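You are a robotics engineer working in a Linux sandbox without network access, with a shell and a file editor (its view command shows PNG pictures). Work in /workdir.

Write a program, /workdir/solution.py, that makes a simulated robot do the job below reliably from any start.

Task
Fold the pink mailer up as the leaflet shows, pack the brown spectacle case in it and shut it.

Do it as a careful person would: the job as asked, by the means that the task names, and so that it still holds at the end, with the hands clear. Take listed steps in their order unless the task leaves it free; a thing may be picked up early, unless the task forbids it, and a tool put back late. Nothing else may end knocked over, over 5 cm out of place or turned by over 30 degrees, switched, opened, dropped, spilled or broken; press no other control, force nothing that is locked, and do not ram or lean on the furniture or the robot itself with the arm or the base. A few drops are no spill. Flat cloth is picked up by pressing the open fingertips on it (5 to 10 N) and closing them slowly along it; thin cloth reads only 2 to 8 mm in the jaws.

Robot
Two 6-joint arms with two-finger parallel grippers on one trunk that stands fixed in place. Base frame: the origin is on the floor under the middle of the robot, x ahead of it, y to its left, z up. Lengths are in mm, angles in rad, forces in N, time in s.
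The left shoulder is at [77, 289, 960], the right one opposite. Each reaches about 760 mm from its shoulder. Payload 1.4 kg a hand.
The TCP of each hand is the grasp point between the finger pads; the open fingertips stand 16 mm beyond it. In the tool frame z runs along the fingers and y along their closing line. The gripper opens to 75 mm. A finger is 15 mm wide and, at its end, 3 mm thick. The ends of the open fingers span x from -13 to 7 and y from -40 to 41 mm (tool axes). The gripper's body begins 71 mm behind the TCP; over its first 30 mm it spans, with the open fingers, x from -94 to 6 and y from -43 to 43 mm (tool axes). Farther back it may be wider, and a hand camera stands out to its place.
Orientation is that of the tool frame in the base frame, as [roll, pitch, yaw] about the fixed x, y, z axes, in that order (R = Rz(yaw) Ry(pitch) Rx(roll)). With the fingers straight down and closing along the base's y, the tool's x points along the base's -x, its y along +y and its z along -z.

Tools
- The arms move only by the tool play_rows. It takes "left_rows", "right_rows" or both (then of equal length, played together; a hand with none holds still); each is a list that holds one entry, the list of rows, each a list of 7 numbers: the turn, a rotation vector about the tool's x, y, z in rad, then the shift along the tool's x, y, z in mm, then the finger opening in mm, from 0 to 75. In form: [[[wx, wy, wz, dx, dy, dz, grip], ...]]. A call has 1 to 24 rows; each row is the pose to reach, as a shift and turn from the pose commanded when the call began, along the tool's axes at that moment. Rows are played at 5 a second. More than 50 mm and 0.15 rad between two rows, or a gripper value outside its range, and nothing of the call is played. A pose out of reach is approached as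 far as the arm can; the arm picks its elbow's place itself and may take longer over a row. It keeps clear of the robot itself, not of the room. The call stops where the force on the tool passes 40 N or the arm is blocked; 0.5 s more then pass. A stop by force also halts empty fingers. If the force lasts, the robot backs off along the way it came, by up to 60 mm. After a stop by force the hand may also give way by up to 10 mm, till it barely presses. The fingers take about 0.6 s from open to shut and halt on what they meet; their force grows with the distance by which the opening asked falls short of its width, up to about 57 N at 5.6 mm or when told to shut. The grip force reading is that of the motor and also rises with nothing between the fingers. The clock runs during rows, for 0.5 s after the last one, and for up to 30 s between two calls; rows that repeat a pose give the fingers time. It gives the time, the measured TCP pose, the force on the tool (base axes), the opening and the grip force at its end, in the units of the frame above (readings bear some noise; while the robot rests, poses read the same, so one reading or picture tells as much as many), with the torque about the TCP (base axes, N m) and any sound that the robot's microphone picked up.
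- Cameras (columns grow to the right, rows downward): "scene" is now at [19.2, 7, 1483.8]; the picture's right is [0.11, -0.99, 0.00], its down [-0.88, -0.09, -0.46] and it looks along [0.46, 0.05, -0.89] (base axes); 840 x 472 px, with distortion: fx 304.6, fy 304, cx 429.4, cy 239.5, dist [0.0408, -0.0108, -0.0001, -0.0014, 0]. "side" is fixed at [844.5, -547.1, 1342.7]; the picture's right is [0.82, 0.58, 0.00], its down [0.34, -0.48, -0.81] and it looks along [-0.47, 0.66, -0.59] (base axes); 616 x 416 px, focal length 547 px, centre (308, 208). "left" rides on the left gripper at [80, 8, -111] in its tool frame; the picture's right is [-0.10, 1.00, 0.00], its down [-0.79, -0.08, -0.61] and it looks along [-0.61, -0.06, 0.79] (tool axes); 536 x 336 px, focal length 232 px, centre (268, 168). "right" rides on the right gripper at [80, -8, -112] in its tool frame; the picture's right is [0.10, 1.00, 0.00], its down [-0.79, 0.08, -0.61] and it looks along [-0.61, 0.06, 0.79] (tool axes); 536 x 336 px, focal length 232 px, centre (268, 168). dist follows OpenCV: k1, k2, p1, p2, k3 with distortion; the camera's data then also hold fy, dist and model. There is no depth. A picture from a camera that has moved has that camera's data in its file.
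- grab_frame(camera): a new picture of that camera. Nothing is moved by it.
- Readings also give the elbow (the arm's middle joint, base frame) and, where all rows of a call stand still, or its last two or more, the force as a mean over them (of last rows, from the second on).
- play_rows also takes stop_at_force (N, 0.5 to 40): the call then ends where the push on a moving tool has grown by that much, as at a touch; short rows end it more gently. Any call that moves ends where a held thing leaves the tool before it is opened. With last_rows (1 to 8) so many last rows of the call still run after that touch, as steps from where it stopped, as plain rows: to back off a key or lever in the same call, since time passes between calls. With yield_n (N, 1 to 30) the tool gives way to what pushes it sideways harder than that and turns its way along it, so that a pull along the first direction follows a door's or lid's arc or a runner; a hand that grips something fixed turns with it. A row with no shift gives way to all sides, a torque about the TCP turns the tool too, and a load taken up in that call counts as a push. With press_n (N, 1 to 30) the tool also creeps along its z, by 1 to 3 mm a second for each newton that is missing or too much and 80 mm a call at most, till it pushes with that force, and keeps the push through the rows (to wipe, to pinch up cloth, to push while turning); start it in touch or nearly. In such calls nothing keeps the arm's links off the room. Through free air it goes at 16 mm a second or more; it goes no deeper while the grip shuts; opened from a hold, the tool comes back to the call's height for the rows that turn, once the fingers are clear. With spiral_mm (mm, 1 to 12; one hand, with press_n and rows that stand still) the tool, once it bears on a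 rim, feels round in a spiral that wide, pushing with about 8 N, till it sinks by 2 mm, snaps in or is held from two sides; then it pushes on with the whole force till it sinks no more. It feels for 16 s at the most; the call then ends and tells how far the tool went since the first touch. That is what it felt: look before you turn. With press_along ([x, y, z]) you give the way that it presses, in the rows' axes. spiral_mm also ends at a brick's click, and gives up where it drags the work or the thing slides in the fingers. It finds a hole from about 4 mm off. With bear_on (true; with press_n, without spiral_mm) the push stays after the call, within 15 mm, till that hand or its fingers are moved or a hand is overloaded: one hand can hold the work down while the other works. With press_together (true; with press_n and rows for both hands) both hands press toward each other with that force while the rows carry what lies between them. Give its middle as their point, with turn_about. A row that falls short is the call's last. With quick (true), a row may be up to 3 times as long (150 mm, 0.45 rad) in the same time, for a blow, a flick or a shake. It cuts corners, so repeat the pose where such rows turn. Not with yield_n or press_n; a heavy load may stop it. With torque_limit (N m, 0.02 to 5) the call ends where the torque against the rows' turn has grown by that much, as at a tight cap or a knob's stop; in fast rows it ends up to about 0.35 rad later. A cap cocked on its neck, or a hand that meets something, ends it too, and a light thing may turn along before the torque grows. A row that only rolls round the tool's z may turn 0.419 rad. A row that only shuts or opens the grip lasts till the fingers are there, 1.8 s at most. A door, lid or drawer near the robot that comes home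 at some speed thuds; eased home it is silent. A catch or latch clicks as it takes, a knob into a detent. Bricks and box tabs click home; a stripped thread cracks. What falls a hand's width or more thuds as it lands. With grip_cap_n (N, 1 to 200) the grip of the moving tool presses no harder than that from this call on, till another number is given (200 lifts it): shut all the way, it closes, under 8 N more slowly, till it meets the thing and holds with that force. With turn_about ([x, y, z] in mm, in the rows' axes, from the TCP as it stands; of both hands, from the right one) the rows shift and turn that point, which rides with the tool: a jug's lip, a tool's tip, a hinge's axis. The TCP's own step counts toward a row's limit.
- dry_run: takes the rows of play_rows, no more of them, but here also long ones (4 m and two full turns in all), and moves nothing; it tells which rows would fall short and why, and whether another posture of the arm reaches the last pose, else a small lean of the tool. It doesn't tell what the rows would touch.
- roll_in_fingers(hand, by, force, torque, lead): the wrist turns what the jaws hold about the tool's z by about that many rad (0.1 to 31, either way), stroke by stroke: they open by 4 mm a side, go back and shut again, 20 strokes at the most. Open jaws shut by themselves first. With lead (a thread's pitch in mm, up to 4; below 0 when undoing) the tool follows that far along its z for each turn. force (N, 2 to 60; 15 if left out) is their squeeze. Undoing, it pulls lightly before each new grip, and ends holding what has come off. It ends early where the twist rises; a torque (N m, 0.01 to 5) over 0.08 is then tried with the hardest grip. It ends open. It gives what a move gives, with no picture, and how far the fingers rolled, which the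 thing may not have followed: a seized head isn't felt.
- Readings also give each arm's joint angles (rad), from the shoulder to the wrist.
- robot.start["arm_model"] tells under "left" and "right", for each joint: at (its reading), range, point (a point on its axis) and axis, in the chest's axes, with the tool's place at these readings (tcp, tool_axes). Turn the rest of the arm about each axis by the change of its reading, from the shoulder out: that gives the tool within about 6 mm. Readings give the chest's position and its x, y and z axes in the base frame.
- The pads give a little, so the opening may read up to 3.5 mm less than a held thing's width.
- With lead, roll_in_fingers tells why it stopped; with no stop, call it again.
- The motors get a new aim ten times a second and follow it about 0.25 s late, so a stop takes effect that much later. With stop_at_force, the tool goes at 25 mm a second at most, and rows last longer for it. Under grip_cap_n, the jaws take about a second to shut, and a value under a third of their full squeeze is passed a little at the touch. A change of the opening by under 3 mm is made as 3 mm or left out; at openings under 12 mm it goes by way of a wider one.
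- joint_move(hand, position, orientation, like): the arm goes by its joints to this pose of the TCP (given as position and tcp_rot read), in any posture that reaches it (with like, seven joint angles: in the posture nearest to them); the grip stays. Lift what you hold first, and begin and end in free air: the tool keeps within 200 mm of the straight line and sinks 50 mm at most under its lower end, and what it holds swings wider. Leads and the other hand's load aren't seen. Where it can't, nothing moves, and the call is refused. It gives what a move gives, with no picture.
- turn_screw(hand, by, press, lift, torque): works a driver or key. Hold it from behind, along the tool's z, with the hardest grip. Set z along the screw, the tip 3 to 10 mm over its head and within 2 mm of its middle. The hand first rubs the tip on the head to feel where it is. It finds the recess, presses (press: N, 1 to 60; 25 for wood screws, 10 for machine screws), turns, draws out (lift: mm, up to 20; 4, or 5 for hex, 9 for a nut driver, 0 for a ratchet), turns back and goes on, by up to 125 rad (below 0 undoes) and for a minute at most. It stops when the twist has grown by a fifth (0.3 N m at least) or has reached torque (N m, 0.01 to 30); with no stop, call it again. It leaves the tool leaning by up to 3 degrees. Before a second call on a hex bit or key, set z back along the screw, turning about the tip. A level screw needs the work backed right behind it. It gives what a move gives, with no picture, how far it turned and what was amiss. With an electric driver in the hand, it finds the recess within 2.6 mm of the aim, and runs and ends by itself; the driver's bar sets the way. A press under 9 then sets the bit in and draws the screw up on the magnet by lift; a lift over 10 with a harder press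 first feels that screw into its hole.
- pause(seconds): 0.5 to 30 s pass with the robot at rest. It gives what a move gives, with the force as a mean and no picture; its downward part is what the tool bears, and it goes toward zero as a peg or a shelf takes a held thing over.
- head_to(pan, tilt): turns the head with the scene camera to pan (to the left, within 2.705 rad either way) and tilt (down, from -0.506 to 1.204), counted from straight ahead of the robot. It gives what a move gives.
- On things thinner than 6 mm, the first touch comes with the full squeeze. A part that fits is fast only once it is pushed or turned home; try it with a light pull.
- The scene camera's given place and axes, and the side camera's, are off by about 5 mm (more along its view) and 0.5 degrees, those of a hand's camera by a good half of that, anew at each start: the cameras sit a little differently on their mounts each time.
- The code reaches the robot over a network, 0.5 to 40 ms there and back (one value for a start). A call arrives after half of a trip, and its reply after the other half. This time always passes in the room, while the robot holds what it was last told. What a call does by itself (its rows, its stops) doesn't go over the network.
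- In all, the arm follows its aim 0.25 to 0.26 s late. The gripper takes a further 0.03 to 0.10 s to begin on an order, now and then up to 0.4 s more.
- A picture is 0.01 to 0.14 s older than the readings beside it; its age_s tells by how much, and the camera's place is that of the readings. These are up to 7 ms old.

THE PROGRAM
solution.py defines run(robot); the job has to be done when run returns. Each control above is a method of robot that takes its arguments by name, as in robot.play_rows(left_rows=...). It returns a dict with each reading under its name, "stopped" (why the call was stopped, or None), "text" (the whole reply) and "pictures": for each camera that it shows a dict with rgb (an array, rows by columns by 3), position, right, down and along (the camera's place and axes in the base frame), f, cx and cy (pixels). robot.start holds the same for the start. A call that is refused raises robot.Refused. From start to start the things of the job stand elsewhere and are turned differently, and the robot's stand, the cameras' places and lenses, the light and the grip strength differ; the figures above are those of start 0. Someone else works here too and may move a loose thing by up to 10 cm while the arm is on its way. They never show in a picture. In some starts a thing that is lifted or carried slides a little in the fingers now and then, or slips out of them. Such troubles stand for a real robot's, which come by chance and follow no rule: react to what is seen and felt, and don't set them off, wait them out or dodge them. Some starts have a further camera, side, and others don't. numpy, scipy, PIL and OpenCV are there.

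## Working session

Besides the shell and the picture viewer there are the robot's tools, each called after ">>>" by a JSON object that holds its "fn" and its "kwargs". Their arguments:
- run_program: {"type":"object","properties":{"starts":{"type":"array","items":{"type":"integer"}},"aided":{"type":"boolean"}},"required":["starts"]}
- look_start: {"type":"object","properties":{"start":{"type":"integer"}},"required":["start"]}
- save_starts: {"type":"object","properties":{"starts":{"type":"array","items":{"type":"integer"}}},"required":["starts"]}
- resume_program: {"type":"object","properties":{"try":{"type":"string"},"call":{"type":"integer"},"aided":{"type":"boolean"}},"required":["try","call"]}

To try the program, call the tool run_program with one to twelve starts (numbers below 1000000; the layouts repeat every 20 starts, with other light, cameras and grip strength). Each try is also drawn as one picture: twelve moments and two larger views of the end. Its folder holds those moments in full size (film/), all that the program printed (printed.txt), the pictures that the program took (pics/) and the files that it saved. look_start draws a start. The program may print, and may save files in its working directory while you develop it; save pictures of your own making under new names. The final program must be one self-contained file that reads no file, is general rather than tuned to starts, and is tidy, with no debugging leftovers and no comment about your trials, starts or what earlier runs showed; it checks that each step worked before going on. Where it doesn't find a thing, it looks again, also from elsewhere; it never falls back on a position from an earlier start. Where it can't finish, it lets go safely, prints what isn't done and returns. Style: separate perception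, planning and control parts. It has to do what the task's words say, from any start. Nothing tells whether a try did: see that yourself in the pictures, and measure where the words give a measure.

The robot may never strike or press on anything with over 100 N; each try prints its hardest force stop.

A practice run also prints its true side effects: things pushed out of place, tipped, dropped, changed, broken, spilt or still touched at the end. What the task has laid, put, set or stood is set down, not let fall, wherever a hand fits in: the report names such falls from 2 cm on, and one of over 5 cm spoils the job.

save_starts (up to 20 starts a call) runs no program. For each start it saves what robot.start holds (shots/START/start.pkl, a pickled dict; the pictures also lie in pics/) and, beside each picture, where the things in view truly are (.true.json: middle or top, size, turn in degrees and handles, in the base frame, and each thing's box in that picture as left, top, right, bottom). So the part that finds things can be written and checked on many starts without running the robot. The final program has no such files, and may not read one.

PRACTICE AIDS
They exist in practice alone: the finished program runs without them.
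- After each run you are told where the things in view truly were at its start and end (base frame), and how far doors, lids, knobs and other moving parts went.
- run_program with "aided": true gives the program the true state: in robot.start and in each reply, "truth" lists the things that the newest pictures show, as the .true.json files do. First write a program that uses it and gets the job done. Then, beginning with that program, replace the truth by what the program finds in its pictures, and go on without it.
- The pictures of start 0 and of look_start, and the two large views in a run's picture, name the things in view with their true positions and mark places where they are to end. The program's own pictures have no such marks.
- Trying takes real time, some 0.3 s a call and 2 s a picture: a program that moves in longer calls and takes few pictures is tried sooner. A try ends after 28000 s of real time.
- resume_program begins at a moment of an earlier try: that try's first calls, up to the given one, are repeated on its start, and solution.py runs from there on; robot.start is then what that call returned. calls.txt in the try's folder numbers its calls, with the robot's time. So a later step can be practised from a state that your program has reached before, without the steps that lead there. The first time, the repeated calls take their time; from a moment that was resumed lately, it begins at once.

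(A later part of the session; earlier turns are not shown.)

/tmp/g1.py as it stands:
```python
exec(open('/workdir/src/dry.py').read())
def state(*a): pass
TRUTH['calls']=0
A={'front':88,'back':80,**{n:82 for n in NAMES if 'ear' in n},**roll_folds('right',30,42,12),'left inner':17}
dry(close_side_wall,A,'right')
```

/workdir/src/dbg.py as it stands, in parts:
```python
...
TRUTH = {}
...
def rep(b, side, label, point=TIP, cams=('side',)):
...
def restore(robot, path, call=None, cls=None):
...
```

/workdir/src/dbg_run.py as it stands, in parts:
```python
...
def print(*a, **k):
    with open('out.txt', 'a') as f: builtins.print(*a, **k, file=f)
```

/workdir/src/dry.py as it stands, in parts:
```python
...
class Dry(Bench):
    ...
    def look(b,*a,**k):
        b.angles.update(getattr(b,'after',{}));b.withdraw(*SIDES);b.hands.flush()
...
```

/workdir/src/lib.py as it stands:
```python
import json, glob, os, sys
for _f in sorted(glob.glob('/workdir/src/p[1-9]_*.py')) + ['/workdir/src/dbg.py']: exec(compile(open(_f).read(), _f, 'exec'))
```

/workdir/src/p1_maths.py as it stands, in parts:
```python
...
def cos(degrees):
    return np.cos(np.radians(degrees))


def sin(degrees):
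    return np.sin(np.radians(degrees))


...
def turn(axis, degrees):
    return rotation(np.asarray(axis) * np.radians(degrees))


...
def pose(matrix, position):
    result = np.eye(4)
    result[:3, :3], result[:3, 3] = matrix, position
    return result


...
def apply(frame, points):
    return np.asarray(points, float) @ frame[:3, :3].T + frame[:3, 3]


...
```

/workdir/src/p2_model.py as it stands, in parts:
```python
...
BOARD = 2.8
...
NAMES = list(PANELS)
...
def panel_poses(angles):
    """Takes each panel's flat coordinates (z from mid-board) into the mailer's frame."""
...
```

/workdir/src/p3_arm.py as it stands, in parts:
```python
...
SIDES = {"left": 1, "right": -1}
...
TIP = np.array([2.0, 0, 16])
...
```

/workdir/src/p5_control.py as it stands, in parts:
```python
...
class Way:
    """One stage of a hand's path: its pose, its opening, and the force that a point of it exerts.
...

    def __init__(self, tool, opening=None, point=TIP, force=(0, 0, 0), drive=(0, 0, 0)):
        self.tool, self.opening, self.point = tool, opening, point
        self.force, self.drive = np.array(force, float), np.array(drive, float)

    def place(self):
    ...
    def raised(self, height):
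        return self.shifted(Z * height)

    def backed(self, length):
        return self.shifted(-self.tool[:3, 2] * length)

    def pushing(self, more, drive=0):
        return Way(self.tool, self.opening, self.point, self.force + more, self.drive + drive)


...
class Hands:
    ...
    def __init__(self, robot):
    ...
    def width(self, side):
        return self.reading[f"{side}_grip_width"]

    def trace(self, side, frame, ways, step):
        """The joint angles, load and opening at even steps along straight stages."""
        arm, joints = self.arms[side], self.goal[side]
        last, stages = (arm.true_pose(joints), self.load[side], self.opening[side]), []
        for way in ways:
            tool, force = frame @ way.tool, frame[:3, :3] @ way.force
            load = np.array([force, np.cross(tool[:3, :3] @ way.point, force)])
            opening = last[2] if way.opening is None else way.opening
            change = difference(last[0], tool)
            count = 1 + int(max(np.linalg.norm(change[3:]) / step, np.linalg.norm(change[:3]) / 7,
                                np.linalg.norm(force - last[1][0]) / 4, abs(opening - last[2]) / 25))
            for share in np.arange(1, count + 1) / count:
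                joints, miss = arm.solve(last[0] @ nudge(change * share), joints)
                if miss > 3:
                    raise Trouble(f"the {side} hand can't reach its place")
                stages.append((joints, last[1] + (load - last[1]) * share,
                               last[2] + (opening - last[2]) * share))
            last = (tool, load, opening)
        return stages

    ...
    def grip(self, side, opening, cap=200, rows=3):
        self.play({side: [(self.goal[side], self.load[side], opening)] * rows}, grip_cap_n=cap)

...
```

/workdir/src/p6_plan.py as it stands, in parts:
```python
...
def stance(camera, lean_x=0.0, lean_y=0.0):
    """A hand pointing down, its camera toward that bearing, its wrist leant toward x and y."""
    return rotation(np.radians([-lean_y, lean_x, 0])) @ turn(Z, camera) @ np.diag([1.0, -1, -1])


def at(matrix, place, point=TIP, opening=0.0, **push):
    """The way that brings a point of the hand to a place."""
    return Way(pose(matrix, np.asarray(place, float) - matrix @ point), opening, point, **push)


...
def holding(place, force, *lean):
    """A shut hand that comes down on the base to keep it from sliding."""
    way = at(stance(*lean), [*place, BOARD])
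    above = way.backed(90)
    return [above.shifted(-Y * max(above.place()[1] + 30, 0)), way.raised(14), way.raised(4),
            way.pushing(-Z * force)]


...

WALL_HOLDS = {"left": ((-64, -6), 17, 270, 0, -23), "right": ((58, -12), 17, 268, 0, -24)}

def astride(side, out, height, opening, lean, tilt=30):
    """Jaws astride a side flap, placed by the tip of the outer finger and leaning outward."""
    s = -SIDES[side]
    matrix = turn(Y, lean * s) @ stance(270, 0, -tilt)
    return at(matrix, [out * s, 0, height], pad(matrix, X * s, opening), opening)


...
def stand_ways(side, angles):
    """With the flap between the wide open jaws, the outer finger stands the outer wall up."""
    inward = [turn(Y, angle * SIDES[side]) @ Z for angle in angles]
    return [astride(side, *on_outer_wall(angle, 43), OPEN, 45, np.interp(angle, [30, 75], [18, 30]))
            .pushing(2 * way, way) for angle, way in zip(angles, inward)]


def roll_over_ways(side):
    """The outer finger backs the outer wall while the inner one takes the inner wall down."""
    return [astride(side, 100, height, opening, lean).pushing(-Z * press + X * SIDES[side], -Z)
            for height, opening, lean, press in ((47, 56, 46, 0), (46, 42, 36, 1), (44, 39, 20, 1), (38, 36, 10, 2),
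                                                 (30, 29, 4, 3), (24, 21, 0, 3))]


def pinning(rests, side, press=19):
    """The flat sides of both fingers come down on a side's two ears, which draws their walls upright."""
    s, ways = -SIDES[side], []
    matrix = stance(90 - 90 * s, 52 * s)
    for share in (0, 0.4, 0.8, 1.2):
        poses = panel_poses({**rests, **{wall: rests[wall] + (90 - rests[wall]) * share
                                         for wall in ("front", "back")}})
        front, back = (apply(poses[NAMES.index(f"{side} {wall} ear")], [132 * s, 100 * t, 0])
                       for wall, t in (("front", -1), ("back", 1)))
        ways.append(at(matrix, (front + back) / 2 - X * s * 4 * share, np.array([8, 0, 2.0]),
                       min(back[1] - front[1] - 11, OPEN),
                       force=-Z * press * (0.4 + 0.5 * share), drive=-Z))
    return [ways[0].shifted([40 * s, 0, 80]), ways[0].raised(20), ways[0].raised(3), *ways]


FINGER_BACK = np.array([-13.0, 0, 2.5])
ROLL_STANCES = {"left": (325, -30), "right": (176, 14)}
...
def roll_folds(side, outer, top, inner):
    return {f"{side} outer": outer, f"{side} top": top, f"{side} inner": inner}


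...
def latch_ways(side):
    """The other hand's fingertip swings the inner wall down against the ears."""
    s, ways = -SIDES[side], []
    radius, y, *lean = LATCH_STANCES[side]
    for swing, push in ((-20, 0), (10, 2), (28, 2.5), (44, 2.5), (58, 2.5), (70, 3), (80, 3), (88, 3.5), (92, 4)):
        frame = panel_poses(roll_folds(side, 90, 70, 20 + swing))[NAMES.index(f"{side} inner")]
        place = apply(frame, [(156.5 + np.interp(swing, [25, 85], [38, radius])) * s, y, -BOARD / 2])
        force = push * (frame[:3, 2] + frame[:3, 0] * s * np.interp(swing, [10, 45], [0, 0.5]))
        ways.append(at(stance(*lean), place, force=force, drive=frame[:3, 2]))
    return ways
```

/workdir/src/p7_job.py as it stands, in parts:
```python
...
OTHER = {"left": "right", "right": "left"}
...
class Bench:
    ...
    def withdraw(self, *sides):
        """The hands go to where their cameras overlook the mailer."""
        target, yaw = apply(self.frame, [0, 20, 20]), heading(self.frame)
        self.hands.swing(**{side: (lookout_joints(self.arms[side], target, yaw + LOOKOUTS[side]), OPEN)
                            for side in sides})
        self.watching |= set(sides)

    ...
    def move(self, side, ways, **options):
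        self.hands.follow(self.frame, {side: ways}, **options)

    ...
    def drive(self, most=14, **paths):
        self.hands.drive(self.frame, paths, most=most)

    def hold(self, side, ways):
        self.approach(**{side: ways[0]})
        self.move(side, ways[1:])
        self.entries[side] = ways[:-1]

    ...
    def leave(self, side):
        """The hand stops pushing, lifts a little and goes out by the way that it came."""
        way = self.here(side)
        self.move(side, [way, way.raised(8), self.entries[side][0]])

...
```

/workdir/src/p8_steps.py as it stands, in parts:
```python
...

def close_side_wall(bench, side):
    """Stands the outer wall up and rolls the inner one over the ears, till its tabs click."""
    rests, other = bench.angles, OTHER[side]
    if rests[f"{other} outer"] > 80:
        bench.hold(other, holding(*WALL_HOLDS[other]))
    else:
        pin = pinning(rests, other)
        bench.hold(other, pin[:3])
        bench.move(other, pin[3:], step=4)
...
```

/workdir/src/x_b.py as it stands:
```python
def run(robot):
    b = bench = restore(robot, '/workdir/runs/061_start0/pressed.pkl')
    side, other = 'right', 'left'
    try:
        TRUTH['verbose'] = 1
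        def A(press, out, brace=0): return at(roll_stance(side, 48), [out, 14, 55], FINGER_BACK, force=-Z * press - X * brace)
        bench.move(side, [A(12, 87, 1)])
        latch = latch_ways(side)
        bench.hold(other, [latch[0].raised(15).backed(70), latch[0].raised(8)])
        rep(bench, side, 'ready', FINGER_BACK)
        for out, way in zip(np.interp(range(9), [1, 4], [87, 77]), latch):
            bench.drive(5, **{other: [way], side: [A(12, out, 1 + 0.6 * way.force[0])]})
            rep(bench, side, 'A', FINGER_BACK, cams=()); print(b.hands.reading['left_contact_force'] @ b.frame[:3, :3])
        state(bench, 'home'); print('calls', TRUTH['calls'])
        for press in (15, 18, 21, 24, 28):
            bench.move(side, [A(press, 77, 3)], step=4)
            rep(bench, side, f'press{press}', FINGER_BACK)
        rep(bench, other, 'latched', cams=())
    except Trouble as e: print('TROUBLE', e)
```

>>> {"fn": "resume_program", "kwargs": {"try": "061_start0", "call": 445, "aided": true}}

```text
start 0: the program ran to its end; ended at 715 s after 23 calls; force stops 0; side effects: sale mailer right inner is still touched; picture: runs/063_start0/film.png
truly, at the start (base frame, mm): pink mailer middle [401.0, 27.0, 741.0], turned -80.0 degrees; brown spectacle case middle [606.0, -123.0, 756.0], turned -175.0 degrees; pink mailer inside top [405.0, 28.0, 743.0], turned -80.0 degrees; pink mailer left front ear middle [301.0, 131.0, 741.0], turned to -0.0 degrees (shut 90.0, open 0.0); pink mailer left outer wall middle [380.0, 149.0, 741.0], turned to -0.0 degrees (shut 90.0, open 0.0); pink mailer front wall middle [321.0, 13.0, 741.0], turned to 0.0 degrees (shut 90.0, open 0.0); pink mailer left wall top middle [375.0, 178.0, 741.0],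 turned to 0.0 degrees (shut 90.0, open 0.0); pink mailer left inner wall middle [370.0, 206.0, 741.0], turned to 0.0 degrees (shut 90.0, open 0.0); pink mailer right front ear middle [342.0, -105.0, 741.0], turned to -0.0 degrees (shut 90.0, open 0.0); pink mailer left back ear middle [460.0, 159.0, 741.0], turned to 0.0 degrees (shut 90.0, open 0.0); pink mailer right wall top middle [428.0, -123.0, 741.0], turned to 0.0 degrees (shut 90.0, open 0.0); pink mailer right outer wall middle [423.0, -95.0, 741.0], turned to -0.0 degrees (shut 90.0, open 0.0); pink mailer back wall middle [482.0, 41.0, 741.0], turned to -0.0 degrees (shut 90.0, open 0.0); pink mailer right inner wall middle [433.0, -151.0, 741.0], turned to 0.0 degrees (shut 90.0, open 0.0); pink mailer left lid wing middle [544.0, 159.0, 741.0], turned to 0.0 degrees (shut 90.0, open 0.0); pink mailer right back ear middle [501.0, -77.0, 741.0], turned to 0.0 degrees (shut 90.0, open 0.0)
truly, at the end (base frame, mm): pink mailer middle [376.0, -49.0, 741.0], turned -57.0 degrees; brown spectacle case middle [620.0, -301.0, 756.0], turned 173.0 degrees; pink mailer inside top [379.0, -47.0, 743.0], turned -57.0 degrees; pink mailer right inner wall middle [420.0, -116.0, 793.0], turned to 33.3 degrees (shut 90.0, open 0.0); pink mailer right wall top middle [436.0, -139.0, 793.0], turned to 74.2 degrees (shut 90.0, open 0.0); pink mailer right front ear middle [403.0, -146.0, 765.0], turned to 89.0 degrees (shut 90.0, open 0.0); pink mailer right back ear middle [459.0, -110.0, 769.0], turned to 86.1 degrees (shut 90.0, open 0.0); pink mailer front wall middle [330.0, -79.0, 767.0], turned to 92.4 degrees (shut 90.0, open 0.0); pink mailer right outer wall middle [434.0, -137.0, 766.0], turned to 75.1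 degrees (shut 90.0, open 0.0); pink mailer right lid wing middle [496.0, -96.0, 848.0], turned to 0.0 degrees (shut 90.0, open 0.0); pink mailer back wall middle [427.0, -16.0, 767.0], turned to 80.9 degrees (shut 90.0, open 0.0); pink mailer lid middle [438.0, -8.0, 846.0], turned to -0.5 degrees (shut 90.0, open 0.0); pink mailer tuck flap middle [449.0, -2.0, 922.0], turned to -0.0 degrees (shut 90.0, open 0.0); pink mailer left front ear middle [295.0, 17.0, 765.0], turned to 79.2 degrees (shut 90.0, open 0.0); pink mailer left back ear middle [351.0, 56.0, 769.0], turned to 73.8 degrees (shut 90.0, open 0.0); pink mailer left outer wall middle [308.0, 55.0, 742.0], turned to 0.1 degrees (shut 90.0, open 0.0)
truly, parts that move: pink mailer left front ear turns from 90 (shut) to 0 (open) degrees: -0 at the start, -0 to 85 on the way, 79.2 at the end; pink mailer left outer wall turns from 90 (shut) to 0 (open) degrees: -0 at the start, -0 to 2 on the way, 0.1 at the end; pink mailer front wall turns from 90 (shut) to 0 (open) degrees: 0 at the start, 0 to 92.4 on the way, 92.4 at the end; pink mailer left wall top turns from 90 (shut) to 0 (open) degrees: 0 at the start, -0.5 to 0 on the way, -0.5 at the end; pink mailer left inner wall turns from 90 (shut) to 0 (open) degrees: 0 at the start, 0 to 16.9 on the way, 16.9 at the end; pink mailer right front ear turns from 90 (shut) to 0 (open) degrees: -0 at the start, -0 to 90 on the way, 89 at the end; pink mailer left back ear turns from 90 (shut) to 0 (open) degrees: 0 at the start, 0 to 81.2 on the way, 73.8 at the end; pink mailer right wall top turns from 90 (shut) to 0 (open) degrees: 0 at the start, 0 to 77 on the way, 74.2 at the end
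```

```bash
cd /workdir; ./last | cut -c1-200
```

```text
/workdir/runs/063_start0
ready   r t702 tip [85. 14. 52.] err [-2. -0. -3.] rot 1 f [ 1.  1. 10.] w0/42N box [ 0. -1.  2.] LI=17 LFE=79 RI=30 RFE=89 LBE=74 RT=76 RO=75 front=92 RBE=86 back=81
  l [ 56. -23.  70.] err [-0. -1.  0.] F0+0 box [ 0. -1.  2.] 
A       r t703 tip [85. 14. 52.] err [-2. -0. -3.] rot 1 f [-0.  1. 10.] w0/41N box [ 0. -1.  2.] LI=17 LFE=79 RI=30 RFE=89 LBE=74 RT=76 RO=75 front=92 RBE=86 back=81
[ 0.11954177 -0.34015664  0.50000322]
  l [ 45. -29.  38.] err [ -8.  -7. -12.] F2-2 box [ 0. -1.  2.] 
A       r t705 tip [84. 14. 52.] err [-3. -0. -3.] rot 1 f [-0.  1. 10.] w0/42N box [ 0. -1.  2.] LI=17 LFE=79 RI=30 RFE=89 LBE=74 RT=76 RO=75 front=92 RBE=86 back=81
[ 0.21643117 -0.36489881  0.90000356]
  l [ 48. -29.  27.] err [-10.  -7. -12.] F3-1 box [ 0. -1.  2.] 
A       r t706 tip [84. 14. 52.] err [ 0. -0. -3.] rot 1 f [ 1. -0. 12.] w0/41N box [ 0. -1.  2.] LI=17 LFE=79 RI=30 RFE=89 LBE=74 RT=76 RO=75 front=92 RBE=86 back=81
[-1.97091782 -1.25118318  1.30000907]
  l [ 57. -26.  22.] err [-8. -4. -9.] F3-0 box [ 0. -1.  2.] 
A       r t707 tip [83. 14. 52.] err [ 3.  0. -3.] rot 1 f [ 3. -1. 12.] w0/42N box [ 0. -1.  2.] LI=17 LFE=79 RI=30 RFE=89 LBE=74 RT=76 RO=75 front=92 RBE=86 back=81
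[-4.85705514 -1.23652545  1.8000056 ]
  l [ 58. -24.  19.] err [-15.  -2.  -9.] F3+2 box [ 0. -1.  2.] 
A       r t708 tip [82. 14. 53.] err [ 5.  0. -2.] rot 1 f [ 4. -1. 12.] w0/42N box [ 0. -1.  2.] LI=17 LFE=79 RI=31 RFE=89 LBE=74 RT=76 RO=75 front=92 RBE=86 back=81
[-6.06294689  0.10357371  3.29999205]
  l [ 58. -23.  17.] err [-21.  -1.  -9.] F3+4 box [ 0. -1.  2.] RI=32
A       r t709 tip [82. 14. 53.] err [ 5.  0. -2.] rot 1 f [ 4. -0. 13.] w0/42N box [ 0. -1.  2.] LI=17 LFE=79 RI=32 RFE=89 LBE=74 RT=75 RO=75 front=92 RBE=86 back=81
[-9.65834014 -1.04234453  4.79999829]
  l [ 58. -22.  15.] err [-27.  -0. -10.] F3+5 box [ 0. -1.  2.] 
A       r t709 tip [82. 14. 53.] err [ 5.  0. -2.] rot 1 f [ 6.  0. 11.] w0/42N box [ 0. -1.  2.] LI=17 LFE=79 RI=32 RFE=89 LBE=74 RT=75 RO=75 front=92 RBE=86 back=81
[-12.75081961  -3.45200674   7.50001658]
  l [ 76. -30.  14.] err [-13.  -8. -12.] F4+3 box [ 20.  14. -28.] RI=33 RT=74
A       r t710 tip [80. 17. 53.] err [ 3.  3. -2.] rot 1 f [ 3. -1. 11.] w0/42N box [ 20.  14. -28.] LI=17 LFE=79 RI=33 RFE=89 LBE=74 RT=74 RO=75 front=92 RBE=86 back=81
[-4.44684078 -1.65094306 -0.29999016]
  l [ 77. -30.  14.] err [-14.  -8. -11.] F4+3 box [ 20.  15. -28.] 
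A       r t711 tip [79. 17. 52.] err [ 2.  3. -3.] rot 1 f [ 5. -0. 12.] w0/42N box [ 20.  15. -28.] LI=17 LFE=79 RI=33 RFE=89 LBE=74 RT=74 RO=75 front=92 RBE=86 back=81
[-6.60735367 -2.02800873  2.70001076]
STATE home clock 710.9
calls 458
press15 r t712 tip [79. 17. 52.] err [ 2.  3. -3.] rot 1 f [ 4. -1. 15.] w0/42N box [ 20.  15. -28.] LI=17 LFE=79 RI=33 RFE=89 LBE=74 RT=74 RO=75 front=92 RBE=86 back=81
press18 r t712 tip [79. 16. 52.] err [ 2.  2. -3.] rot 2 f [ 4. -0. 18.] w0/42N box [ 20.  15. -28.] LI=17 LFE=79 RI=33 RFE=89 LBE=74 RT=74 RO=75 front=92 RBE=86 back=81
press21 r t713 tip [79. 16. 52.] err [ 2.  2. -3.] rot 2 f [ 3. -0. 21.] w0/42N box [ 20.  15. -28.] LI=17 LFE=79 RI=33 RFE=89 LBE=74 RT=74 RO=75 front=92 RBE=86 back=81
press24 r t714 tip [80. 16. 51.] err [ 3.  2. -4.] rot 2 f [ 3. -2. 23.] w0/42N box [ 20.  15. -28.] LI=17 LFE=79 RI=33 RFE=89 LBE=74 RT=74 RO=75 front=92 RBE=86 back=81
press28 r t715 tip [80. 15. 50.] err [ 3.  1. -5.] rot 2 f [ 3. -1. 26.] w0/42N box [ 20.  15. -28.] LI=17 LFE=79 RI=33 RFE=89 LBE=74 RT=74 RO=75 front=92 RBE=86 back=81
latched l t715 tip [ 78. -30.  14.] err [-13.  -8. -11.] rot 4 f [-6. -1. -0.] w0/40N box [ 20.  15. -28.] LI=17 LFE=79 RI=33 RFE=89 LBE=74 RT=74 RO=75 front=92 RBE=86 back=81
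```

```bash
cd /workdir/src; python3 - <<'E'
s=open('p6_plan.py').read()
i=s.index('    for swing, push in ((-20')
s=s[:i]+'''    for outer, swing, push in ((76, -20, 0), (76, 8, 2), (80, 25, 2.5), (84, 42, 2.5), (88, 58, 2.5), (90, 70, 3),
                               (90, 80, 3), (90, 88, 3.5), (90, 92, 4)):
        frame = panel_poses(roll_folds(side, outer, 70, 110 - outer + swing))[NAMES.index(f"{side} inner")]
        place = apply(frame, [(156.5 + np.interp(swing, [25, 85], [36, radius])) * s, y, -BOARD / 2])
        force = push * (frame[:3, 2] + frame[:3, 0] * s * np.interp(swing, [10, 55], [-0.3, 0.5]))
        ways.append(at(stance(*lean), place, force=force, drive=frame[:3, 2]))
    return ways
'''
open('p6_plan.py','w').write(s)
E
./mk x_b.py
```

```text
(no output)
```

>>> {"fn": "resume_program", "kwargs": {"try": "061_start0", "call": 445, "aided": true}}

```text
start 0: the program ran to its end; ended at 714 s after 23 calls; force stops 0; side effects: sale mailer right inner is still touched; sale mailer right roll is still touched; picture: runs/064_start0/film.png
truly, at the start (base frame, mm): pink mailer middle [401.0, 27.0, 741.0], turned -80.0 degrees; brown spectacle case middle [606.0, -123.0, 756.0], turned -175.0 degrees; pink mailer inside top [405.0, 28.0, 743.0], turned -80.0 degrees; pink mailer left front ear middle [301.0, 131.0, 741.0], turned to -0.0 degrees (shut 90.0, open 0.0); pink mailer left outer wall middle [380.0, 149.0, 741.0], turned to -0.0 degrees (shut 90.0, open 0.0); pink mailer front wall middle [321.0, 13.0, 741.0], turned to 0.0 degrees (shut 90.0, open 0.0); pink mailer left wall top middle [375.0, 178.0, 741.0], turned to 0.0 degrees (shut 90.0, open 0.0); pink mailer left inner wall middle [370.0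, 206.0, 741.0], turned to 0.0 degrees (shut 90.0, open 0.0); pink mailer right front ear middle [342.0, -105.0, 741.0], turned to -0.0 degrees (shut 90.0, open 0.0); pink mailer left back ear middle [460.0, 159.0, 741.0], turned to 0.0 degrees (shut 90.0, open 0.0); pink mailer right wall top middle [428.0, -123.0, 741.0], turned to 0.0 degrees (shut 90.0, open 0.0); pink mailer right outer wall middle [423.0, -95.0, 741.0], turned to -0.0 degrees (shut 90.0, open 0.0); pink mailer back wall middle [482.0, 41.0, 741.0], turned to -0.0 degrees (shut 90.0, open 0.0); pink mailer right inner wall middle [433.0, -151.0, 741.0], turned to 0.0 degrees (shut 90.0, open 0.0); pink mailer left lid wing middle [544.0, 159.0, 741.0], turned to 0.0 degrees (shut 90.0, open 0.0); pink mailer right back ear middle [501.0, -77.0, 741.0], turned to 0.0 degrees (shut 90.0, open 0.0)
truly, at the end (base frame, mm): pink mailer middle [400.0, -30.0, 742.0], turned -75.0 degrees; brown spectacle case middle [620.0, -301.0, 756.0], turned 173.0 degrees; pink mailer inside top [404.0, -29.0, 743.0], turned -75.0 degrees; pink mailer right front ear middle [393.0, -130.0, 766.0], turned to 89.4 degrees (shut 90.0, open 0.0); pink mailer right inner wall middle [421.0, -111.0, 769.0], turned to 70.3 degrees (shut 90.0, open 0.0); pink mailer right wall top middle [424.0, -122.0, 792.0], turned to 91.4 degrees (shut 90.0, open 0.0); pink mailer right outer wall middle [425.0, -125.0, 767.0], turned to 88.7 degrees (shut 90.0, open 0.0); pink mailer right back ear middle [457.0, -113.0, 768.0], turned to 89.3 degrees (shut 90.0, open 0.0); pink mailer front wall middle [345.0, -44.0, 767.0], turned to 88.7 degrees (shut 90.0, open 0.0); pink mailer right lid wing middle [492.0, -115.0, 848.0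], turned to 0.0 degrees (shut 90.0, open 0.0); pink mailer back wall middle [457.0, -15.0, 767.0], turned to 84.5 degrees (shut 90.0, open 0.0); pink mailer lid middle [465.0, -13.0, 847.0], turned to -0.6 degrees (shut 90.0, open 0.0); pink mailer tuck flap middle [473.0, -11.0, 923.0], turned to -0.0 degrees (shut 90.0, open 0.0); pink mailer left back ear middle [409.0, 78.0, 768.0], turned to 73.8 degrees (shut 90.0, open 0.0); pink mailer left front ear middle [343.0, 58.0, 766.0], turned to 79.2 degrees (shut 90.0, open 0.0); pink mailer left lid wing middle [439.0, 89.0, 848.0], turned to -0.4 degrees (shut 90.0, open 0.0)
truly, parts that move: pink mailer left front ear turns from 90 (shut) to 0 (open) degrees: -0 at the start, -0 to 79.2 on the way, 79.2 at the end; pink mailer left outer wall turns from 90 (shut) to 0 (open) degrees: -0 at the start, -0 to -0 on the way, -0 at the end; pink mailer front wall turns from 90 (shut) to 0 (open) degrees: 0 at the start, 0 to 92.4 on the way, 88.7 at the end; pink mailer left wall top turns from 90 (shut) to 0 (open) degrees: 0 at the start, 0 to 0 on the way, 0 at the end; pink mailer left inner wall turns from 90 (shut) to 0 (open) degrees: 0 at the start, 0 to 16.9 on the way, 16.9 at the end; pink mailer right front ear turns from 90 (shut) to 0 (open) degrees: -0 at the start, -0 to 89.4 on the way, 89.4 at the end; pink mailer left back ear turns from 90 (shut) to 0 (open) degrees: 0 at the start, 0 to 73.8 on the way, 73.8 at the end; pink mailer right wall top turns from 90 (shut) to 0 (open) degrees: 0 at the start, 0 to 91.5 on the way, 91.4 at the end
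```

```bash
cd /workdir; ./last | cut -c1-200 | sed 's/LI=17 LFE=[0-9]* //'
```

```text
/workdir/runs/064_start0
ready   r t702 tip [85. 14. 52.] err [-3.  0. -3.] rot 1 f [-0.  1. 10.] w0/42N box [ 0. -1.  2.] RI=31 RFE=89 LBE=74 RT=76 RO=75 front=92 RBE=86 back=81
  l [ 72. -23.  69.] err [ 0. -1. -0.] F0+0 box [ 0. -1.  2.] 
A       r t703 tip [85. 14. 52.] err [-3.  0. -3.] rot 1 f [-1.  1. 10.] w0/42N box [ 0. -1.  2.] RI=31 RFE=89 LBE=74 RT=76 RO=75 front=92 RBE=86 back=81
[-0.26801861 -0.24116621  1.30000188]
  l [ 69. -25.  56.] err [-0. -3.  5.] F2+1 box [ 0. -1.  2.] RI=35 RT=73
A       r t705 tip [84. 14. 53.] err [-3. -0. -2.] rot 1 f [ 1. -0. 12.] w0/42N box [ 0. -1.  2.] RI=35 RFE=89 LBE=74 RT=73 RO=75 front=92 RBE=86 back=81
[-3.4305552  -2.11683761  9.50001524]
  l [ 69. -26.  54.] err [ 1. -4. 12.] F3+2 box [ 0. -1.  2.] RI=44 RT=68 front=91
A       r t706 tip [84. 14. 53.] err [ 0.  0. -2.] rot 0 f [ 2.  0. 11.] w0/42N box [ 0. -1.  2.] RI=44 RFE=89 LBE=74 RT=68 RO=76 front=91 RBE=86 back=81
[-4.65109783 -3.66289333  9.00002786]
  l [ 70. -26.  44.] err [-1. -4. 10.] F3+2 box [ 0. -1.  2.] RI=86 RT=40 RO=81 RBE=88
A       r t706 tip [81. 14. 55.] err [1. 0. 0.] rot 0 f [ 2.  0. 13.] w0/42N box [ 0. -1.  2.] RI=86 RFE=89 LBE=74 RT=40 RO=81 front=91 RBE=88 back=82
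[-9.47922043 -3.97791933 10.70002513]
  l [ 72. -26.  22.] err [-3. -4. -7.] F3-0 box [0. 0. 2.] RI=66 RT=87 RO=88 RBE=89 back=84
A       r t708 tip [73. 15. 51.] err [-4.  1. -4.] rot 1 f [-0.  1.  9.] w0/42N box [0. 0. 2.] RI=66 RFE=89 LBE=74 RT=87 RO=88 front=91 RBE=89 back=84
[-1.33171311  0.44333733  0.69999444]
  l [ 77. -26.  19.] err [-3. -4. -7.] F3+0 box [0. 0. 2.] RI=68 RT=91 front=89
A       r t708 tip [72. 14. 51.] err [-5. -0. -4.] rot 1 f [-1.  0.  9.] w0/41N box [0. 0. 2.] RI=68 RFE=89 LBE=74 RT=91 RO=89 front=89 RBE=89 back=84
[-2.98093491  0.45171694  1.39999245]
  l [ 79. -26.  19.] err [-5. -4. -7.] F3+1 box [0. 0. 2.] RI=70
A       r t709 tip [71. 14. 51.] err [-6. -0. -4.] rot 2 f [0. 2. 8.] w0/42N box [0. 0. 2.] RI=70 RFE=89 LBE=74 RT=92 RO=89 front=89 RBE=89 back=84
[-5.19721609 -1.35606961  1.6000063 ]
  l [ 81. -26.  19.] err [-8. -4. -6.] F4+2 box [1. 1. 0.] 
A       r t710 tip [71. 14. 51.] err [-6.  0. -4.] rot 1 f [ 0. -0. 10.] w0/42N box [1. 1. 0.] RI=70 RFE=89 LBE=74 RT=91 RO=89 front=89 RBE=89 back=84
[-3.20155351 -0.0079884   1.19999637]
  l [ 82. -26.  19.] err [-9. -4. -6.] F4+2 box [ 1.  1. -1.] 
A       r t711 tip [71. 14. 51.] err [-6.  0. -4.] rot 2 f [ 2.  0. 11.] w0/42N box [ 1.  1. -1.] RI=70 RFE=89 LBE=74 RT=91 RO=89 front=89 RBE=89 back=84
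[-7.44833647 -0.47149279  2.49999567]
STATE home clock 710.6
calls 458
press15 r t711 tip [71. 14. 51.] err [-6.  0. -4.] rot 2 f [ 1.  1. 14.] w0/42N box [ 1.  2. -1.] RI=70 RFE=89 LBE=74 RT=91 RO=89 front=89 RBE=89 back=84
press18 r t712 tip [71. 14. 50.] err [-6.  0. -5.] rot 2 f [ 0.  0. 16.] w0/41N box [ 2.  2. -1.] RI=70 RFE=89 LBE=74 RT=91 RO=89 front=89 RBE=89 back=84
press21 r t713 tip [71. 14. 50.] err [-6. -0. -5.] rot 2 f [ 1.  0. 20.] w0/42N box [ 2.  2. -1.] RI=70 RFE=89 LBE=74 RT=91 RO=89 front=89 RBE=89 back=84
press24 r t714 tip [72. 13. 49.] err [-5. -1. -6.] rot 2 f [-0.  1. 22.] w0/42N box [ 2.  2. -1.] RI=70 RFE=89 LBE=74 RT=91 RO=89 front=89 RBE=89 back=84
press28 r t714 tip [72. 12. 48.] err [-5. -2. -7.] rot 2 f [ 1. -1. 26.] w0/42N box [ 2.  2. -1.] RI=70 RFE=89 LBE=74 RT=91 RO=89 front=89 RBE=89 back=84
latched l t714 tip [ 83. -26.  19.] err [-9. -4. -6.] rot 2 f [-5.  0.  1.] w0/39N box [ 2.  2. -1.] RI=70 RFE=89 LBE=74 RT=91 RO=89 front=89 RBE=89 back=84
```

```bash
cd /workdir/src; cp p6_plan.py /tmp/p6_press.py; cp p8_steps.py /tmp/p8_press.py; python3 - <<'E'
s=open('p6_plan.py').read()
i=s.index('FINGER_BACK =')
s=s[:i]+'''def crimp_way(side, lean, press):
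    """The jaws, shut on the roll, lean inward, so that the inner finger drags the inner wall down."""
    s = -SIDES[side]
    upright = astride(side, 99.4, 22, 9, 0)
    pivot = np.array([99.4 * s, 0, 52])
    tool = pose(turn(Y, -lean * s), pivot) @ pose(np.eye(3), -pivot) @ upright.tool
    return Way(tool, 0, upright.point, force=-Z * press)
'''
i=s.index('def roll_over_ways');j=s.index('def pinning')
s=s[:i]+'''def roll_over_ways(side):
    """The outer finger backs the outer wall while the inner one takes the inner wall down."""
    return [astride(side, 100, height, opening, lean).pushing(-Z * press + X * SIDES[side], -Z)
            for height, opening, lean, press in ((47, 58, 46, 0), (46, 48, 34, 1), (43, 45, 18, 2), (37, 42, 7, 3),
                                                 (30, 36, 2, 3), (24, 30, 0, 3), (21, 23, 0, 2))]


'''+s[j:]
s=s.replace('WALL_HOLDS = {"left": ((-64, -6), 17, 270, 0, -23), "right": ((58, -12), 17, 268, 0, -24)}','WALL_HOLDS = {"left": ((-42, -6), 17, 270, -10, -23), "right": ((40, -12), 17, 268, 10, -24)}')
open('p6_plan.py','w').write(s)
s=open('p8_steps.py').read()
i=s.index('def close_side_wall')
s=s[:i]+'''def square_walls(bench, side):
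    """A press on a side's two ears draws the front and back walls upright."""
    pin = pinning(bench.angles, side)
    bench.hold(side, pin[:3])
    bench.move(side, pin[3:], step=4)
    rep(bench, side, 'pin', pin[0].point)
    bench.leave(side)


def close_side_wall(bench, side):
    """Stands the outer wall up and rolls the inner one over the ears, till its tabs click."""
    rests, other = bench.angles, OTHER[side]
    bench.hold(other, holding(*WALL_HOLDS[other]))
    stand = stand_ways(side, np.linspace(rests[f"{side} outer"] - 10, 89, 5))
    bench.hold(side, [stand[0].backed(90), stand[0].backed(0)])
    bench.drive(6, **{side: stand[1:] + roll_over_ways(side)})
    for cap in (12, 30):
        bench.move(side, [crimp_way(side, 0, 2)], grip_cap_n=cap)
        bench.hands.grip(side, 0, cap, 3)
        rep(bench, side, 'squeeze', stand[0].point)
    bench.leave(other)
    bench.withdraw(other)
    state(bench, 'sq'); print('calls', TRUTH['calls'])
    for lean in range(6, 43, 6):
        bench.move(side, [crimp_way(side, lean, min(4 + lean / 2, 16))], grip_cap_n=200)
        rep(bench, side, f'crimp{lean}', stand[0].point)
    bench.move(side, [crimp_way(side, 20, 6)])
    bench.hands.grip(side, 40)
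    rep(bench, side, 'open', stand[0].point)
    here = bench.here(side)
    bench.move(side, [here, here.raised(30), here.raised(70).backed(40)])
    bench.look()
'''
open('p8_steps.py','w').write(s)
E
cat > x_b.py <<'E'
def run(robot):
    b = bench = restore(robot, '/workdir/runs/057_start0/s13.pkl')
    try:
        TRUTH['verbose'] = 1
        square_walls(b, 'left')
        close_side_wall(b, 'right')
    except Trouble as e: print('TROUBLE', e)
E
./mk x_b.py; python3 /tmp/g1.py | cut -c1-150
```

```text
Traceback (most recent call last):
  File "/tmp/g1.py", line 4, in <module>
    A={'front':88,'back':80,**{n:82 for n in NAMES if 'ear' in n},**roll_folds('right',30,42,12),'left inner':17}
                                                                    ^^^^^^^^^^
NameError: name 'roll_folds' is not defined
```

>>> {"fn": "resume_program", "kwargs": {"try": "057_start0", "call": 416, "aided": true}}

```text
start 0: the program ran to its end; ended at 732 s after 58 calls; force stops 0; side effects: none; picture: runs/065_start0/film.png
truly, at the start (base frame, mm): pink mailer middle [401.0, 27.0, 741.0], turned -80.0 degrees; brown spectacle case middle [606.0, -123.0, 756.0], turned -175.0 degrees; pink mailer inside top [405.0, 28.0, 743.0], turned -80.0 degrees; pink mailer left front ear middle [301.0, 131.0, 741.0], turned to -0.0 degrees (shut 90.0, open 0.0); pink mailer left outer wall middle [380.0, 149.0, 741.0], turned to -0.0 degrees (shut 90.0, open 0.0); pink mailer front wall middle [321.0, 13.0, 741.0], turned to 0.0 degrees (shut 90.0, open 0.0); pink mailer left wall top middle [375.0, 178.0, 741.0], turned to 0.0 degrees (shut 90.0, open 0.0); pink mailer left inner wall middle [370.0, 206.0, 741.0], turned to 0.0 degrees (shut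 90.0, open 0.0); pink mailer right front ear middle [342.0, -105.0, 741.0], turned to -0.0 degrees (shut 90.0, open 0.0); pink mailer left back ear middle [460.0, 159.0, 741.0], turned to 0.0 degrees (shut 90.0, open 0.0); pink mailer right wall top middle [428.0, -123.0, 741.0], turned to 0.0 degrees (shut 90.0, open 0.0); pink mailer right outer wall middle [423.0, -95.0, 741.0], turned to -0.0 degrees (shut 90.0, open 0.0); pink mailer back wall middle [482.0, 41.0, 741.0], turned to -0.0 degrees (shut 90.0, open 0.0); pink mailer right inner wall middle [433.0, -151.0, 741.0], turned to 0.0 degrees (shut 90.0, open 0.0); pink mailer left lid wing middle [544.0, 159.0, 741.0], turned to 0.0 degrees (shut 90.0, open 0.0); pink mailer right back ear middle [501.0, -77.0, 741.0], turned to 0.0 degrees (shut 90.0, open 0.0)
truly, at the end (base frame, mm): pink mailer middle [365.0, -21.0, 741.0], turned -75.0 degrees; brown spectacle case middle [620.0, -301.0, 756.0], turned 173.0 degrees; pink mailer inside top [369.0, -20.0, 743.0], turned -75.0 degrees; pink mailer left lid wing middle [414.0, 101.0, 846.0], turned to -0.4 degrees (shut 90.0, open 0.0); pink mailer right wall top middle [399.0, -146.0, 785.0], turned to 44.9 degrees (shut 90.0, open 0.0); pink mailer right lid wing middle [470.0, -102.0, 847.0], turned to 0.0 degrees (shut 90.0, open 0.0); pink mailer tuck flap middle [458.0, 3.0, 920.0], turned to -0.0 degrees (shut 90.0, open 0.0); pink mailer right inner wall middle [393.0, -122.0, 794.0], turned to 70.6 degrees (shut 90.0, open 0.0); pink mailer right front ear middle [359.0, -124.0, 767.0], turned to 84.7 degrees (shut 90.0, open 0.0); pink mailer right outer wall middle [395.0, -132.0, 762.0], turned to 52.1 degrees (shut 90.0, open 0.0); pink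 mailer lid middle [442.0, -1.0, 845.0], turned to -0.4 degrees (shut 90.0, open 0.0); pink mailer left back ear middle [376.0, 90.0, 770.0], turned to 66.7 degrees (shut 90.0, open 0.0); pink mailer right back ear middle [428.0, -107.0, 770.0], turned to 80.8 degrees (shut 90.0, open 0.0); pink mailer left front ear middle [306.0, 67.0, 767.0], turned to 74.8 degrees (shut 90.0, open 0.0); pink mailer left inner wall middle [318.0, 152.0, 751.0], turned to 19.4 degrees (shut 90.0, open 0.0); pink mailer left wall top middle [325.0, 126.0, 742.0], turned to 0.1 degrees (shut 90.0, open 0.0)
truly, parts that move: pink mailer left front ear turns from 90 (shut) to 0 (open) degrees: -0 at the start, -0 to 85 on the way, 74.8 at the end; pink mailer left outer wall turns from 90 (shut) to 0 (open) degrees: -0 at the start, -0 to 0.9 on the way, 0.2 at the end; pink mailer front wall turns from 90 (shut) to 0 (open) degrees: 0 at the start, 0 to 92.5 on the way, 87.3 at the end; pink mailer left wall top turns from 90 (shut) to 0 (open) degrees: 0 at the start, -0.5 to 0.1 on the way, 0.1 at the end; pink mailer left inner wall turns from 90 (shut) to 0 (open) degrees: 0 at the start, 0 to 19.4 on the way, 19.4 at the end; pink mailer right front ear turns from 90 (shut) to 0 (open) degrees: -0 at the start, -0 to 90.2 on the way, 84.7 at the end; pink mailer left back ear turns from 90 (shut) to 0 (open) degrees: 0 at the start, 0 to 81.2 on the way, 66.7 at the end; pink mailer right wall top turns from 90 (shut) to 0 (open) degrees: 0 at the start, 0 to 81.8 on the way, 44.9 at the end
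```

```bash
cd /workdir; ./last | cut -c1-200 | sed 's/LI=17 LFE=[0-9]* //'
```

```text
/workdir/runs/065_start0
pin     l t671 tip [-109.   -4.   35.] err [-14.  -3.  -7.] rot 4 f [-6.  0. 24.] w21/0N box [ 0. -1.  2.] RI=12 RFE=88 LBE=71 RT=42 RO=29 front=92 RBE=80 back=83
  r [130.   1.  26.] err [-3.  1.  0.] F2-0 box [-2.  2. -3.] LFE=75 RFE=84 LBE=67 RO=48 front=88 back=77
  r [124.   1.  32.] err [-0.  1. -3.] F2-0 box [-2.  2. -3.] RFE=86 RO=60
  r [113.  -0.  40.] err [ 0. -0. -2.] F2+0 box [-2.  2. -3.] RFE=88 RO=77 RBE=85 back=75
  r [103.   0.  42.] err [ 2.  0. -2.] F2+1 box [-2.  2. -3.] RFE=90 RO=90 RBE=94
  r [103.  -1.  43.] err [ 3. -1. -4.] F1+0 box [-2.  2. -3.] RFE=89 RO=88 RBE=89
  r [103.  -1.  44.] err [ 3. -1. -2.] F1-1 box [-2.  2. -3.] RI=18 RT=48 RO=90 RBE=94
  r [102.  -1.  43.] err [ 2. -1. -0.] F2-1 box [-2.  2. -3.] RI=27 RT=59 RBE=98
  r [101.   0.  40.] err [1. 0. 3.] F3-0 box [-2.  2. -3.] RI=47
  r [101.   1.  35.] err [1. 1. 5.] F3+1 box [-2.  2. -3.] RI=69 RT=54 RBE=96
  !! t698 ['stopped in row 2 (right hand): the held thing left the tool; the commanded pose is now the measured one']
  r [101.   2.  31.] err [1. 2. 7.] F3+3 box [-2.  2. -3.] RI=88 RT=49 RBE=94 back=77
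  !! t701 ['stopped in row 1 (right hand): the held thing left the tool; the commanded pose is now the measured one']
  !! t702 ['stopped in row 3 (right hand): the held thing left the tool; the commanded pose is now the measured one']
  !! t704 ['stopped in row 1 (right hand): the held thing left the tool; the commanded pose is now the measured one']
  r [99.  5. 25.] err [-1.  5.  4.] F2+3 box [-1.  1. -2.] RI=103 RT=51 RO=89 RBE=90 back=79
squeeze r t707 tip [130.   6.  23.] err [-2.  6.  1.] rot 1 f [-0.  1.  1.] w16/10N box [-1.  1. -2.] RI=112 RFE=90 LBE=67 RT=52 RO=89 front=87 RBE=89 back=80
squeeze r t709 tip [132.   6.  23.] err [-0.  6.  1.] rot 1 f [-0.  2. -0.] w9/26N box [-1.  1. -2.] RI=122 RFE=90 LBE=67 RT=56 RO=90 front=87 RBE=90 back=81
STATE sq clock 716.1
calls 450
crimp6  r t717 tip [124.   6.  25.] err [-11.   6.  -0.] rot 4 f [ 2. -2.  9.] w8/58N box [ -1. -10.  -1.] RI=120 RFE=90 LBE=67 RT=60 RO=90 front=87 RBE=90 back=82
crimp12 r t718 tip [118.   8.  27.] err [-20.   8.  -2.] rot 8 f [ 3. -0. 11.] w9/57N box [  0. -15.   0.] RI=116 RFE=90 LBE=67 RT=63 RO=90 front=87 RBE=90 back=82
crimp18 r t719 tip [115.   9.  30.] err [-25.   9.  -4.] rot 10 f [ 4. -2. 16.] w10/57N box [  0. -19.   1.] RI=113 RFE=90 LBE=67 RT=67 RO=90 front=87 RBE=90 back=82
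crimp24 r t720 tip [115.   9.  32.] err [-27.   9.  -6.] rot 12 f [ 6. -3. 23.] w13/57N box [  0. -19.   1.] RI=108 RFE=90 LBE=67 RT=72 RO=91 front=87 RBE=90 back=82
crimp30 r t720 tip [115.   9.  35.] err [-28.   9.  -7.] rot 12 f [ 5. -4. 22.] w15/57N box [  0. -19.   1.] RI=104 RFE=90 LBE=67 RT=76 RO=90 front=87 RBE=90 back=83
  !! t721 ['heard: click, click']
crimp36 r t721 tip [114.   9.  39.] err [-29.   9.  -9.] rot 13 f [ 6. -6. 24.] w18/56N box [  0. -19.   1.] RI=101 RFE=90 LBE=67 RT=79 RO=91 front=87 RBE=90 back=83
crimp42 r t722 tip [113.   9.  41.] err [-31.   9. -10.] rot 14 f [ 6. -6. 27.] w21/57N box [  0. -19.   1.] RI=99 RFE=90 LBE=67 RT=82 RO=91 front=87 RBE=90 back=83
open    r t725 tip [128. -11.  25.] err [-13. -11. -10.] rot 5 f [-0.  0.  2.] w40/0N box [-1.  1. -8.] RI=94 RFE=89 LBE=67 RT=60 RO=88 front=87 RBE=89 back=83
LOOK14 call 474 t731 at 376,-12,-73 moved [  2. -13. -34.] vs [ 0.  2. -2.] 0.78 LI=19 LFE=75 RI=71 RFE=85 LBE=67 RT=45 RO=52 front=87 RBE=81 back=78
```

```bash
cd /workdir/src; python3 - <<'E'
s=open('p5_control.py').read()
s=s.replace('''    def __init__(self, tool, opening=None, point=TIP, force=(0, 0, 0), drive=(0, 0, 0)):
        self.tool, self.opening, self.point = tool, opening, point
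        self.force, self.drive = np.array(force, float), np.array(drive, float)
''','''    def __init__(self, tool, opening=None, point=TIP, force=0, drive=0, torque=0):
        self.tool, self.opening, self.point = tool, opening, point
        self.force, self.drive, self.torque = np.zeros((3, 3)) + np.broadcast_arrays(force, drive, torque, X)[:3]
''')
s=s.replace('''        return Way(self.tool, self.opening, self.point, self.force + more, self.drive + drive)''','''        return Way(self.tool, self.opening, self.point, self.force + more, self.drive + drive, self.torque)''')
s=s.replace('''            load = np.array([force, np.cross(tool[:3, :3] @ way.point, force)])''','''            load = np.array([force, np.cross(tool[:3, :3] @ way.point, force) + frame[:3, :3] @ way.torque])''')
open('p5_control.py','w').write(s)
s=open('p6_plan.py').read()
i=s.index('def crimp_way')
s=s[:i]+'''def crimp_way(side, lean, squeeze, press):
    """The jaws, shut on the roll, lean inward, so that the inner finger drags the inner wall down."""
    s, depth = -SIDES[side], 30
    opening = (8.4 + depth * sin(lean)) / cos(lean)
    way = astride(side, 99.4, 52, opening, -lean)
    corner = way.point - Z * depth / cos(30)
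    return at(way.tool[:3, :3], way.place() - Y * depth * sin(30) / cos(30), corner, force=-Z * press,
              torque=-Y * s * squeeze * (depth + 4) * min(lean / 6, 1))
'''
open('p6_plan.py','w').write(s)
E
cat > x_b.py <<'E'
def run(robot):
    b = bench = restore(robot, '/workdir/runs/065_start0/sq.pkl')
    side = 'right'
    try:
        b.frame = TRUTH['off'] @ TRUTH['F']
        for lean in range(0, 37, 4):
            w = crimp_way(side, lean, 57, min(4 + lean / 2, 12))
            bench.move(side, [w], grip_cap_n=200)
            rep(bench, side, f'crimp{lean}', w.point)
            if 'click' in b.hands.reading['text'] or lean == 36: break
        state(bench, 'clk'); print('calls', TRUTH['calls'])
        lean += 5
        for cap in (57, 38, 22, 10):
            w = crimp_way(side, lean, cap, 12 * cap / 57)
            bench.move(side, [w], grip_cap_n=cap)
            bench.hands.grip(side, 0, cap, 2)
            rep(bench, side, f'cap{cap}', w.point)
        w = crimp_way(side, lean, 0, 0); w.opening = b.hands.width(side) + 14
        bench.move(side, [w], grip_cap_n=200)
        bench.hands.grip(side, w.opening, 200, 2)
        rep(bench, side, 'open', w.point)
        bench.move(side, [w.backed(20), w.backed(80)])
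        rep(bench, side, 'out', w.point)
        bench.look()
    except Trouble as e: print('TROUBLE', e)
E
./mk x_b.py; python3 -c "
exec(open('lib.py').read())
for l in (0,10,30):
    w=crimp_way('right',l,57,10);print(w.place(),apply(w.tool,w.point+Z*30/cos(30)),w.torque,w.force)"
```

```text
[ 99.4        -17.32050808  52.        ] [99.4 -0.  22. ] [0. 0. 0.] [  0.   0. -10.]
[ 99.4        -17.32050808  52.        ] [104.60944533  -0.          22.45576741] [    0. -1938.     0.] [  0.   0. -10.]
[ 99.4        -17.32050808  52.        ] [114.4         -0.          26.01923789] [    0. -1938.     0.] [  0.   0. -10.]
```

>>> {"fn": "resume_program", "kwargs": {"try": "065_start0", "call": 450, "aided": true}}

```text
start 0: the program ran to its end; ended at 734 s after 28 calls; force stops 0; side effects: none; picture: runs/066_start0/film.png
truly, at the start (base frame, mm): pink mailer middle [401.0, 27.0, 741.0], turned -80.0 degrees; brown spectacle case middle [606.0, -123.0, 756.0], turned -175.0 degrees; pink mailer inside top [405.0, 28.0, 743.0], turned -80.0 degrees; pink mailer left front ear middle [301.0, 131.0, 741.0], turned to -0.0 degrees (shut 90.0, open 0.0); pink mailer left outer wall middle [380.0, 149.0, 741.0], turned to -0.0 degrees (shut 90.0, open 0.0); pink mailer front wall middle [321.0, 13.0, 741.0], turned to 0.0 degrees (shut 90.0, open 0.0); pink mailer left wall top middle [375.0, 178.0, 741.0], turned to 0.0 degrees (shut 90.0, open 0.0); pink mailer left inner wall middle [370.0, 206.0, 741.0], turned to 0.0 degrees (shut 90.0, open 0.0); pink mailer right front ear middle [342.0, -105.0, 741.0], turned to -0.0 degrees (shut 90.0, open 0.0); pink mailer left back ear middle [460.0, 159.0, 741.0], turned to 0.0 degrees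 (shut 90.0, open 0.0); pink mailer right wall top middle [428.0, -123.0, 741.0], turned to 0.0 degrees (shut 90.0, open 0.0); pink mailer right outer wall middle [423.0, -95.0, 741.0], turned to -0.0 degrees (shut 90.0, open 0.0); pink mailer back wall middle [482.0, 41.0, 741.0], turned to -0.0 degrees (shut 90.0, open 0.0); pink mailer right inner wall middle [433.0, -151.0, 741.0], turned to 0.0 degrees (shut 90.0, open 0.0); pink mailer left lid wing middle [544.0, 159.0, 741.0], turned to 0.0 degrees (shut 90.0, open 0.0); pink mailer right back ear middle [501.0, -77.0, 741.0], turned to 0.0 degrees (shut 90.0, open 0.0)
truly, at the end (base frame, mm): pink mailer middle [396.0, -29.0, 741.0], turned -78.0 degrees; brown spectacle case middle [620.0, -301.0, 756.0], turned 173.0 degrees; pink mailer inside top [400.0, -28.0, 743.0], turned -78.0 degrees; pink mailer right wall top middle [416.0, -122.0, 793.0], turned to 81.7 degrees (shut 90.0, open 0.0); pink mailer right front ear middle [383.0, -129.0, 767.0], turned to 89.5 degrees (shut 90.0, open 0.0); pink mailer right inner wall middle [415.0, -119.0, 768.0], turned to 97.4 degrees (shut 90.0, open 0.0); pink mailer right outer wall middle [416.0, -126.0, 767.0], turned to 89.5 degrees (shut 90.0, open 0.0); pink mailer front wall middle [340.0, -41.0, 767.0], turned to 87.7 degrees (shut 90.0, open 0.0); pink mailer right back ear middle [448.0, -115.0, 767.0], turned to 89.5 degrees (shut 90.0, open 0.0); pink mailer right lid wing middle [479.0, -120.0, 849.0], turned to 0.0 degrees (shut 90.0, open 0.0); pink mailer lid middle [457.0, -16.0, 847.0], turned to -0.6 degrees (shut 90.0, open 0.0); pink mailer back wall middle [453.0, -17.0, 767.0], turned to 87.2 degrees (shut 90.0, open 0.0); pink mailer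 tuck flap middle [461.0, -16.0, 924.0], turned to -0.0 degrees (shut 90.0, open 0.0); pink mailer left lid wing middle [436.0, 87.0, 849.0], turned to -0.4 degrees (shut 90.0, open 0.0); pink mailer left front ear middle [342.0, 63.0, 767.0], turned to 74.8 degrees (shut 90.0, open 0.0); pink mailer left back ear middle [409.0, 81.0, 767.0], turned to 66.7 degrees (shut 90.0, open 0.0)
truly, parts that move: pink mailer left front ear turns from 90 (shut) to 0 (open) degrees: -0 at the start, -0 to 85 on the way, 74.8 at the end; pink mailer left outer wall turns from 90 (shut) to 0 (open) degrees: -0 at the start, -0 to 0.9 on the way, 0.2 at the end; pink mailer front wall turns from 90 (shut) to 0 (open) degrees: 0 at the start, 0 to 92.5 on the way, 87.7 at the end; pink mailer left wall top turns from 90 (shut) to 0 (open) degrees: 0 at the start, -0.5 to 0 on the way, -0.5 at the end; pink mailer left inner wall turns from 90 (shut) to 0 (open) degrees: 0 at the start, 0 to 16.9 on the way, 16.9 at the end; pink mailer right front ear turns from 90 (shut) to 0 (open) degrees: -0 at the start, -0 to 90.2 on the way, 89.5 at the end; pink mailer left back ear turns from 90 (shut) to 0 (open) degrees: 0 at the start, 0 to 81.2 on the way, 66.7 at the end; pink mailer right wall top turns from 90 (shut) to 0 (open) degrees: 0 at the start, 0 to 83.4 on the way, 81.7 at the end
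```

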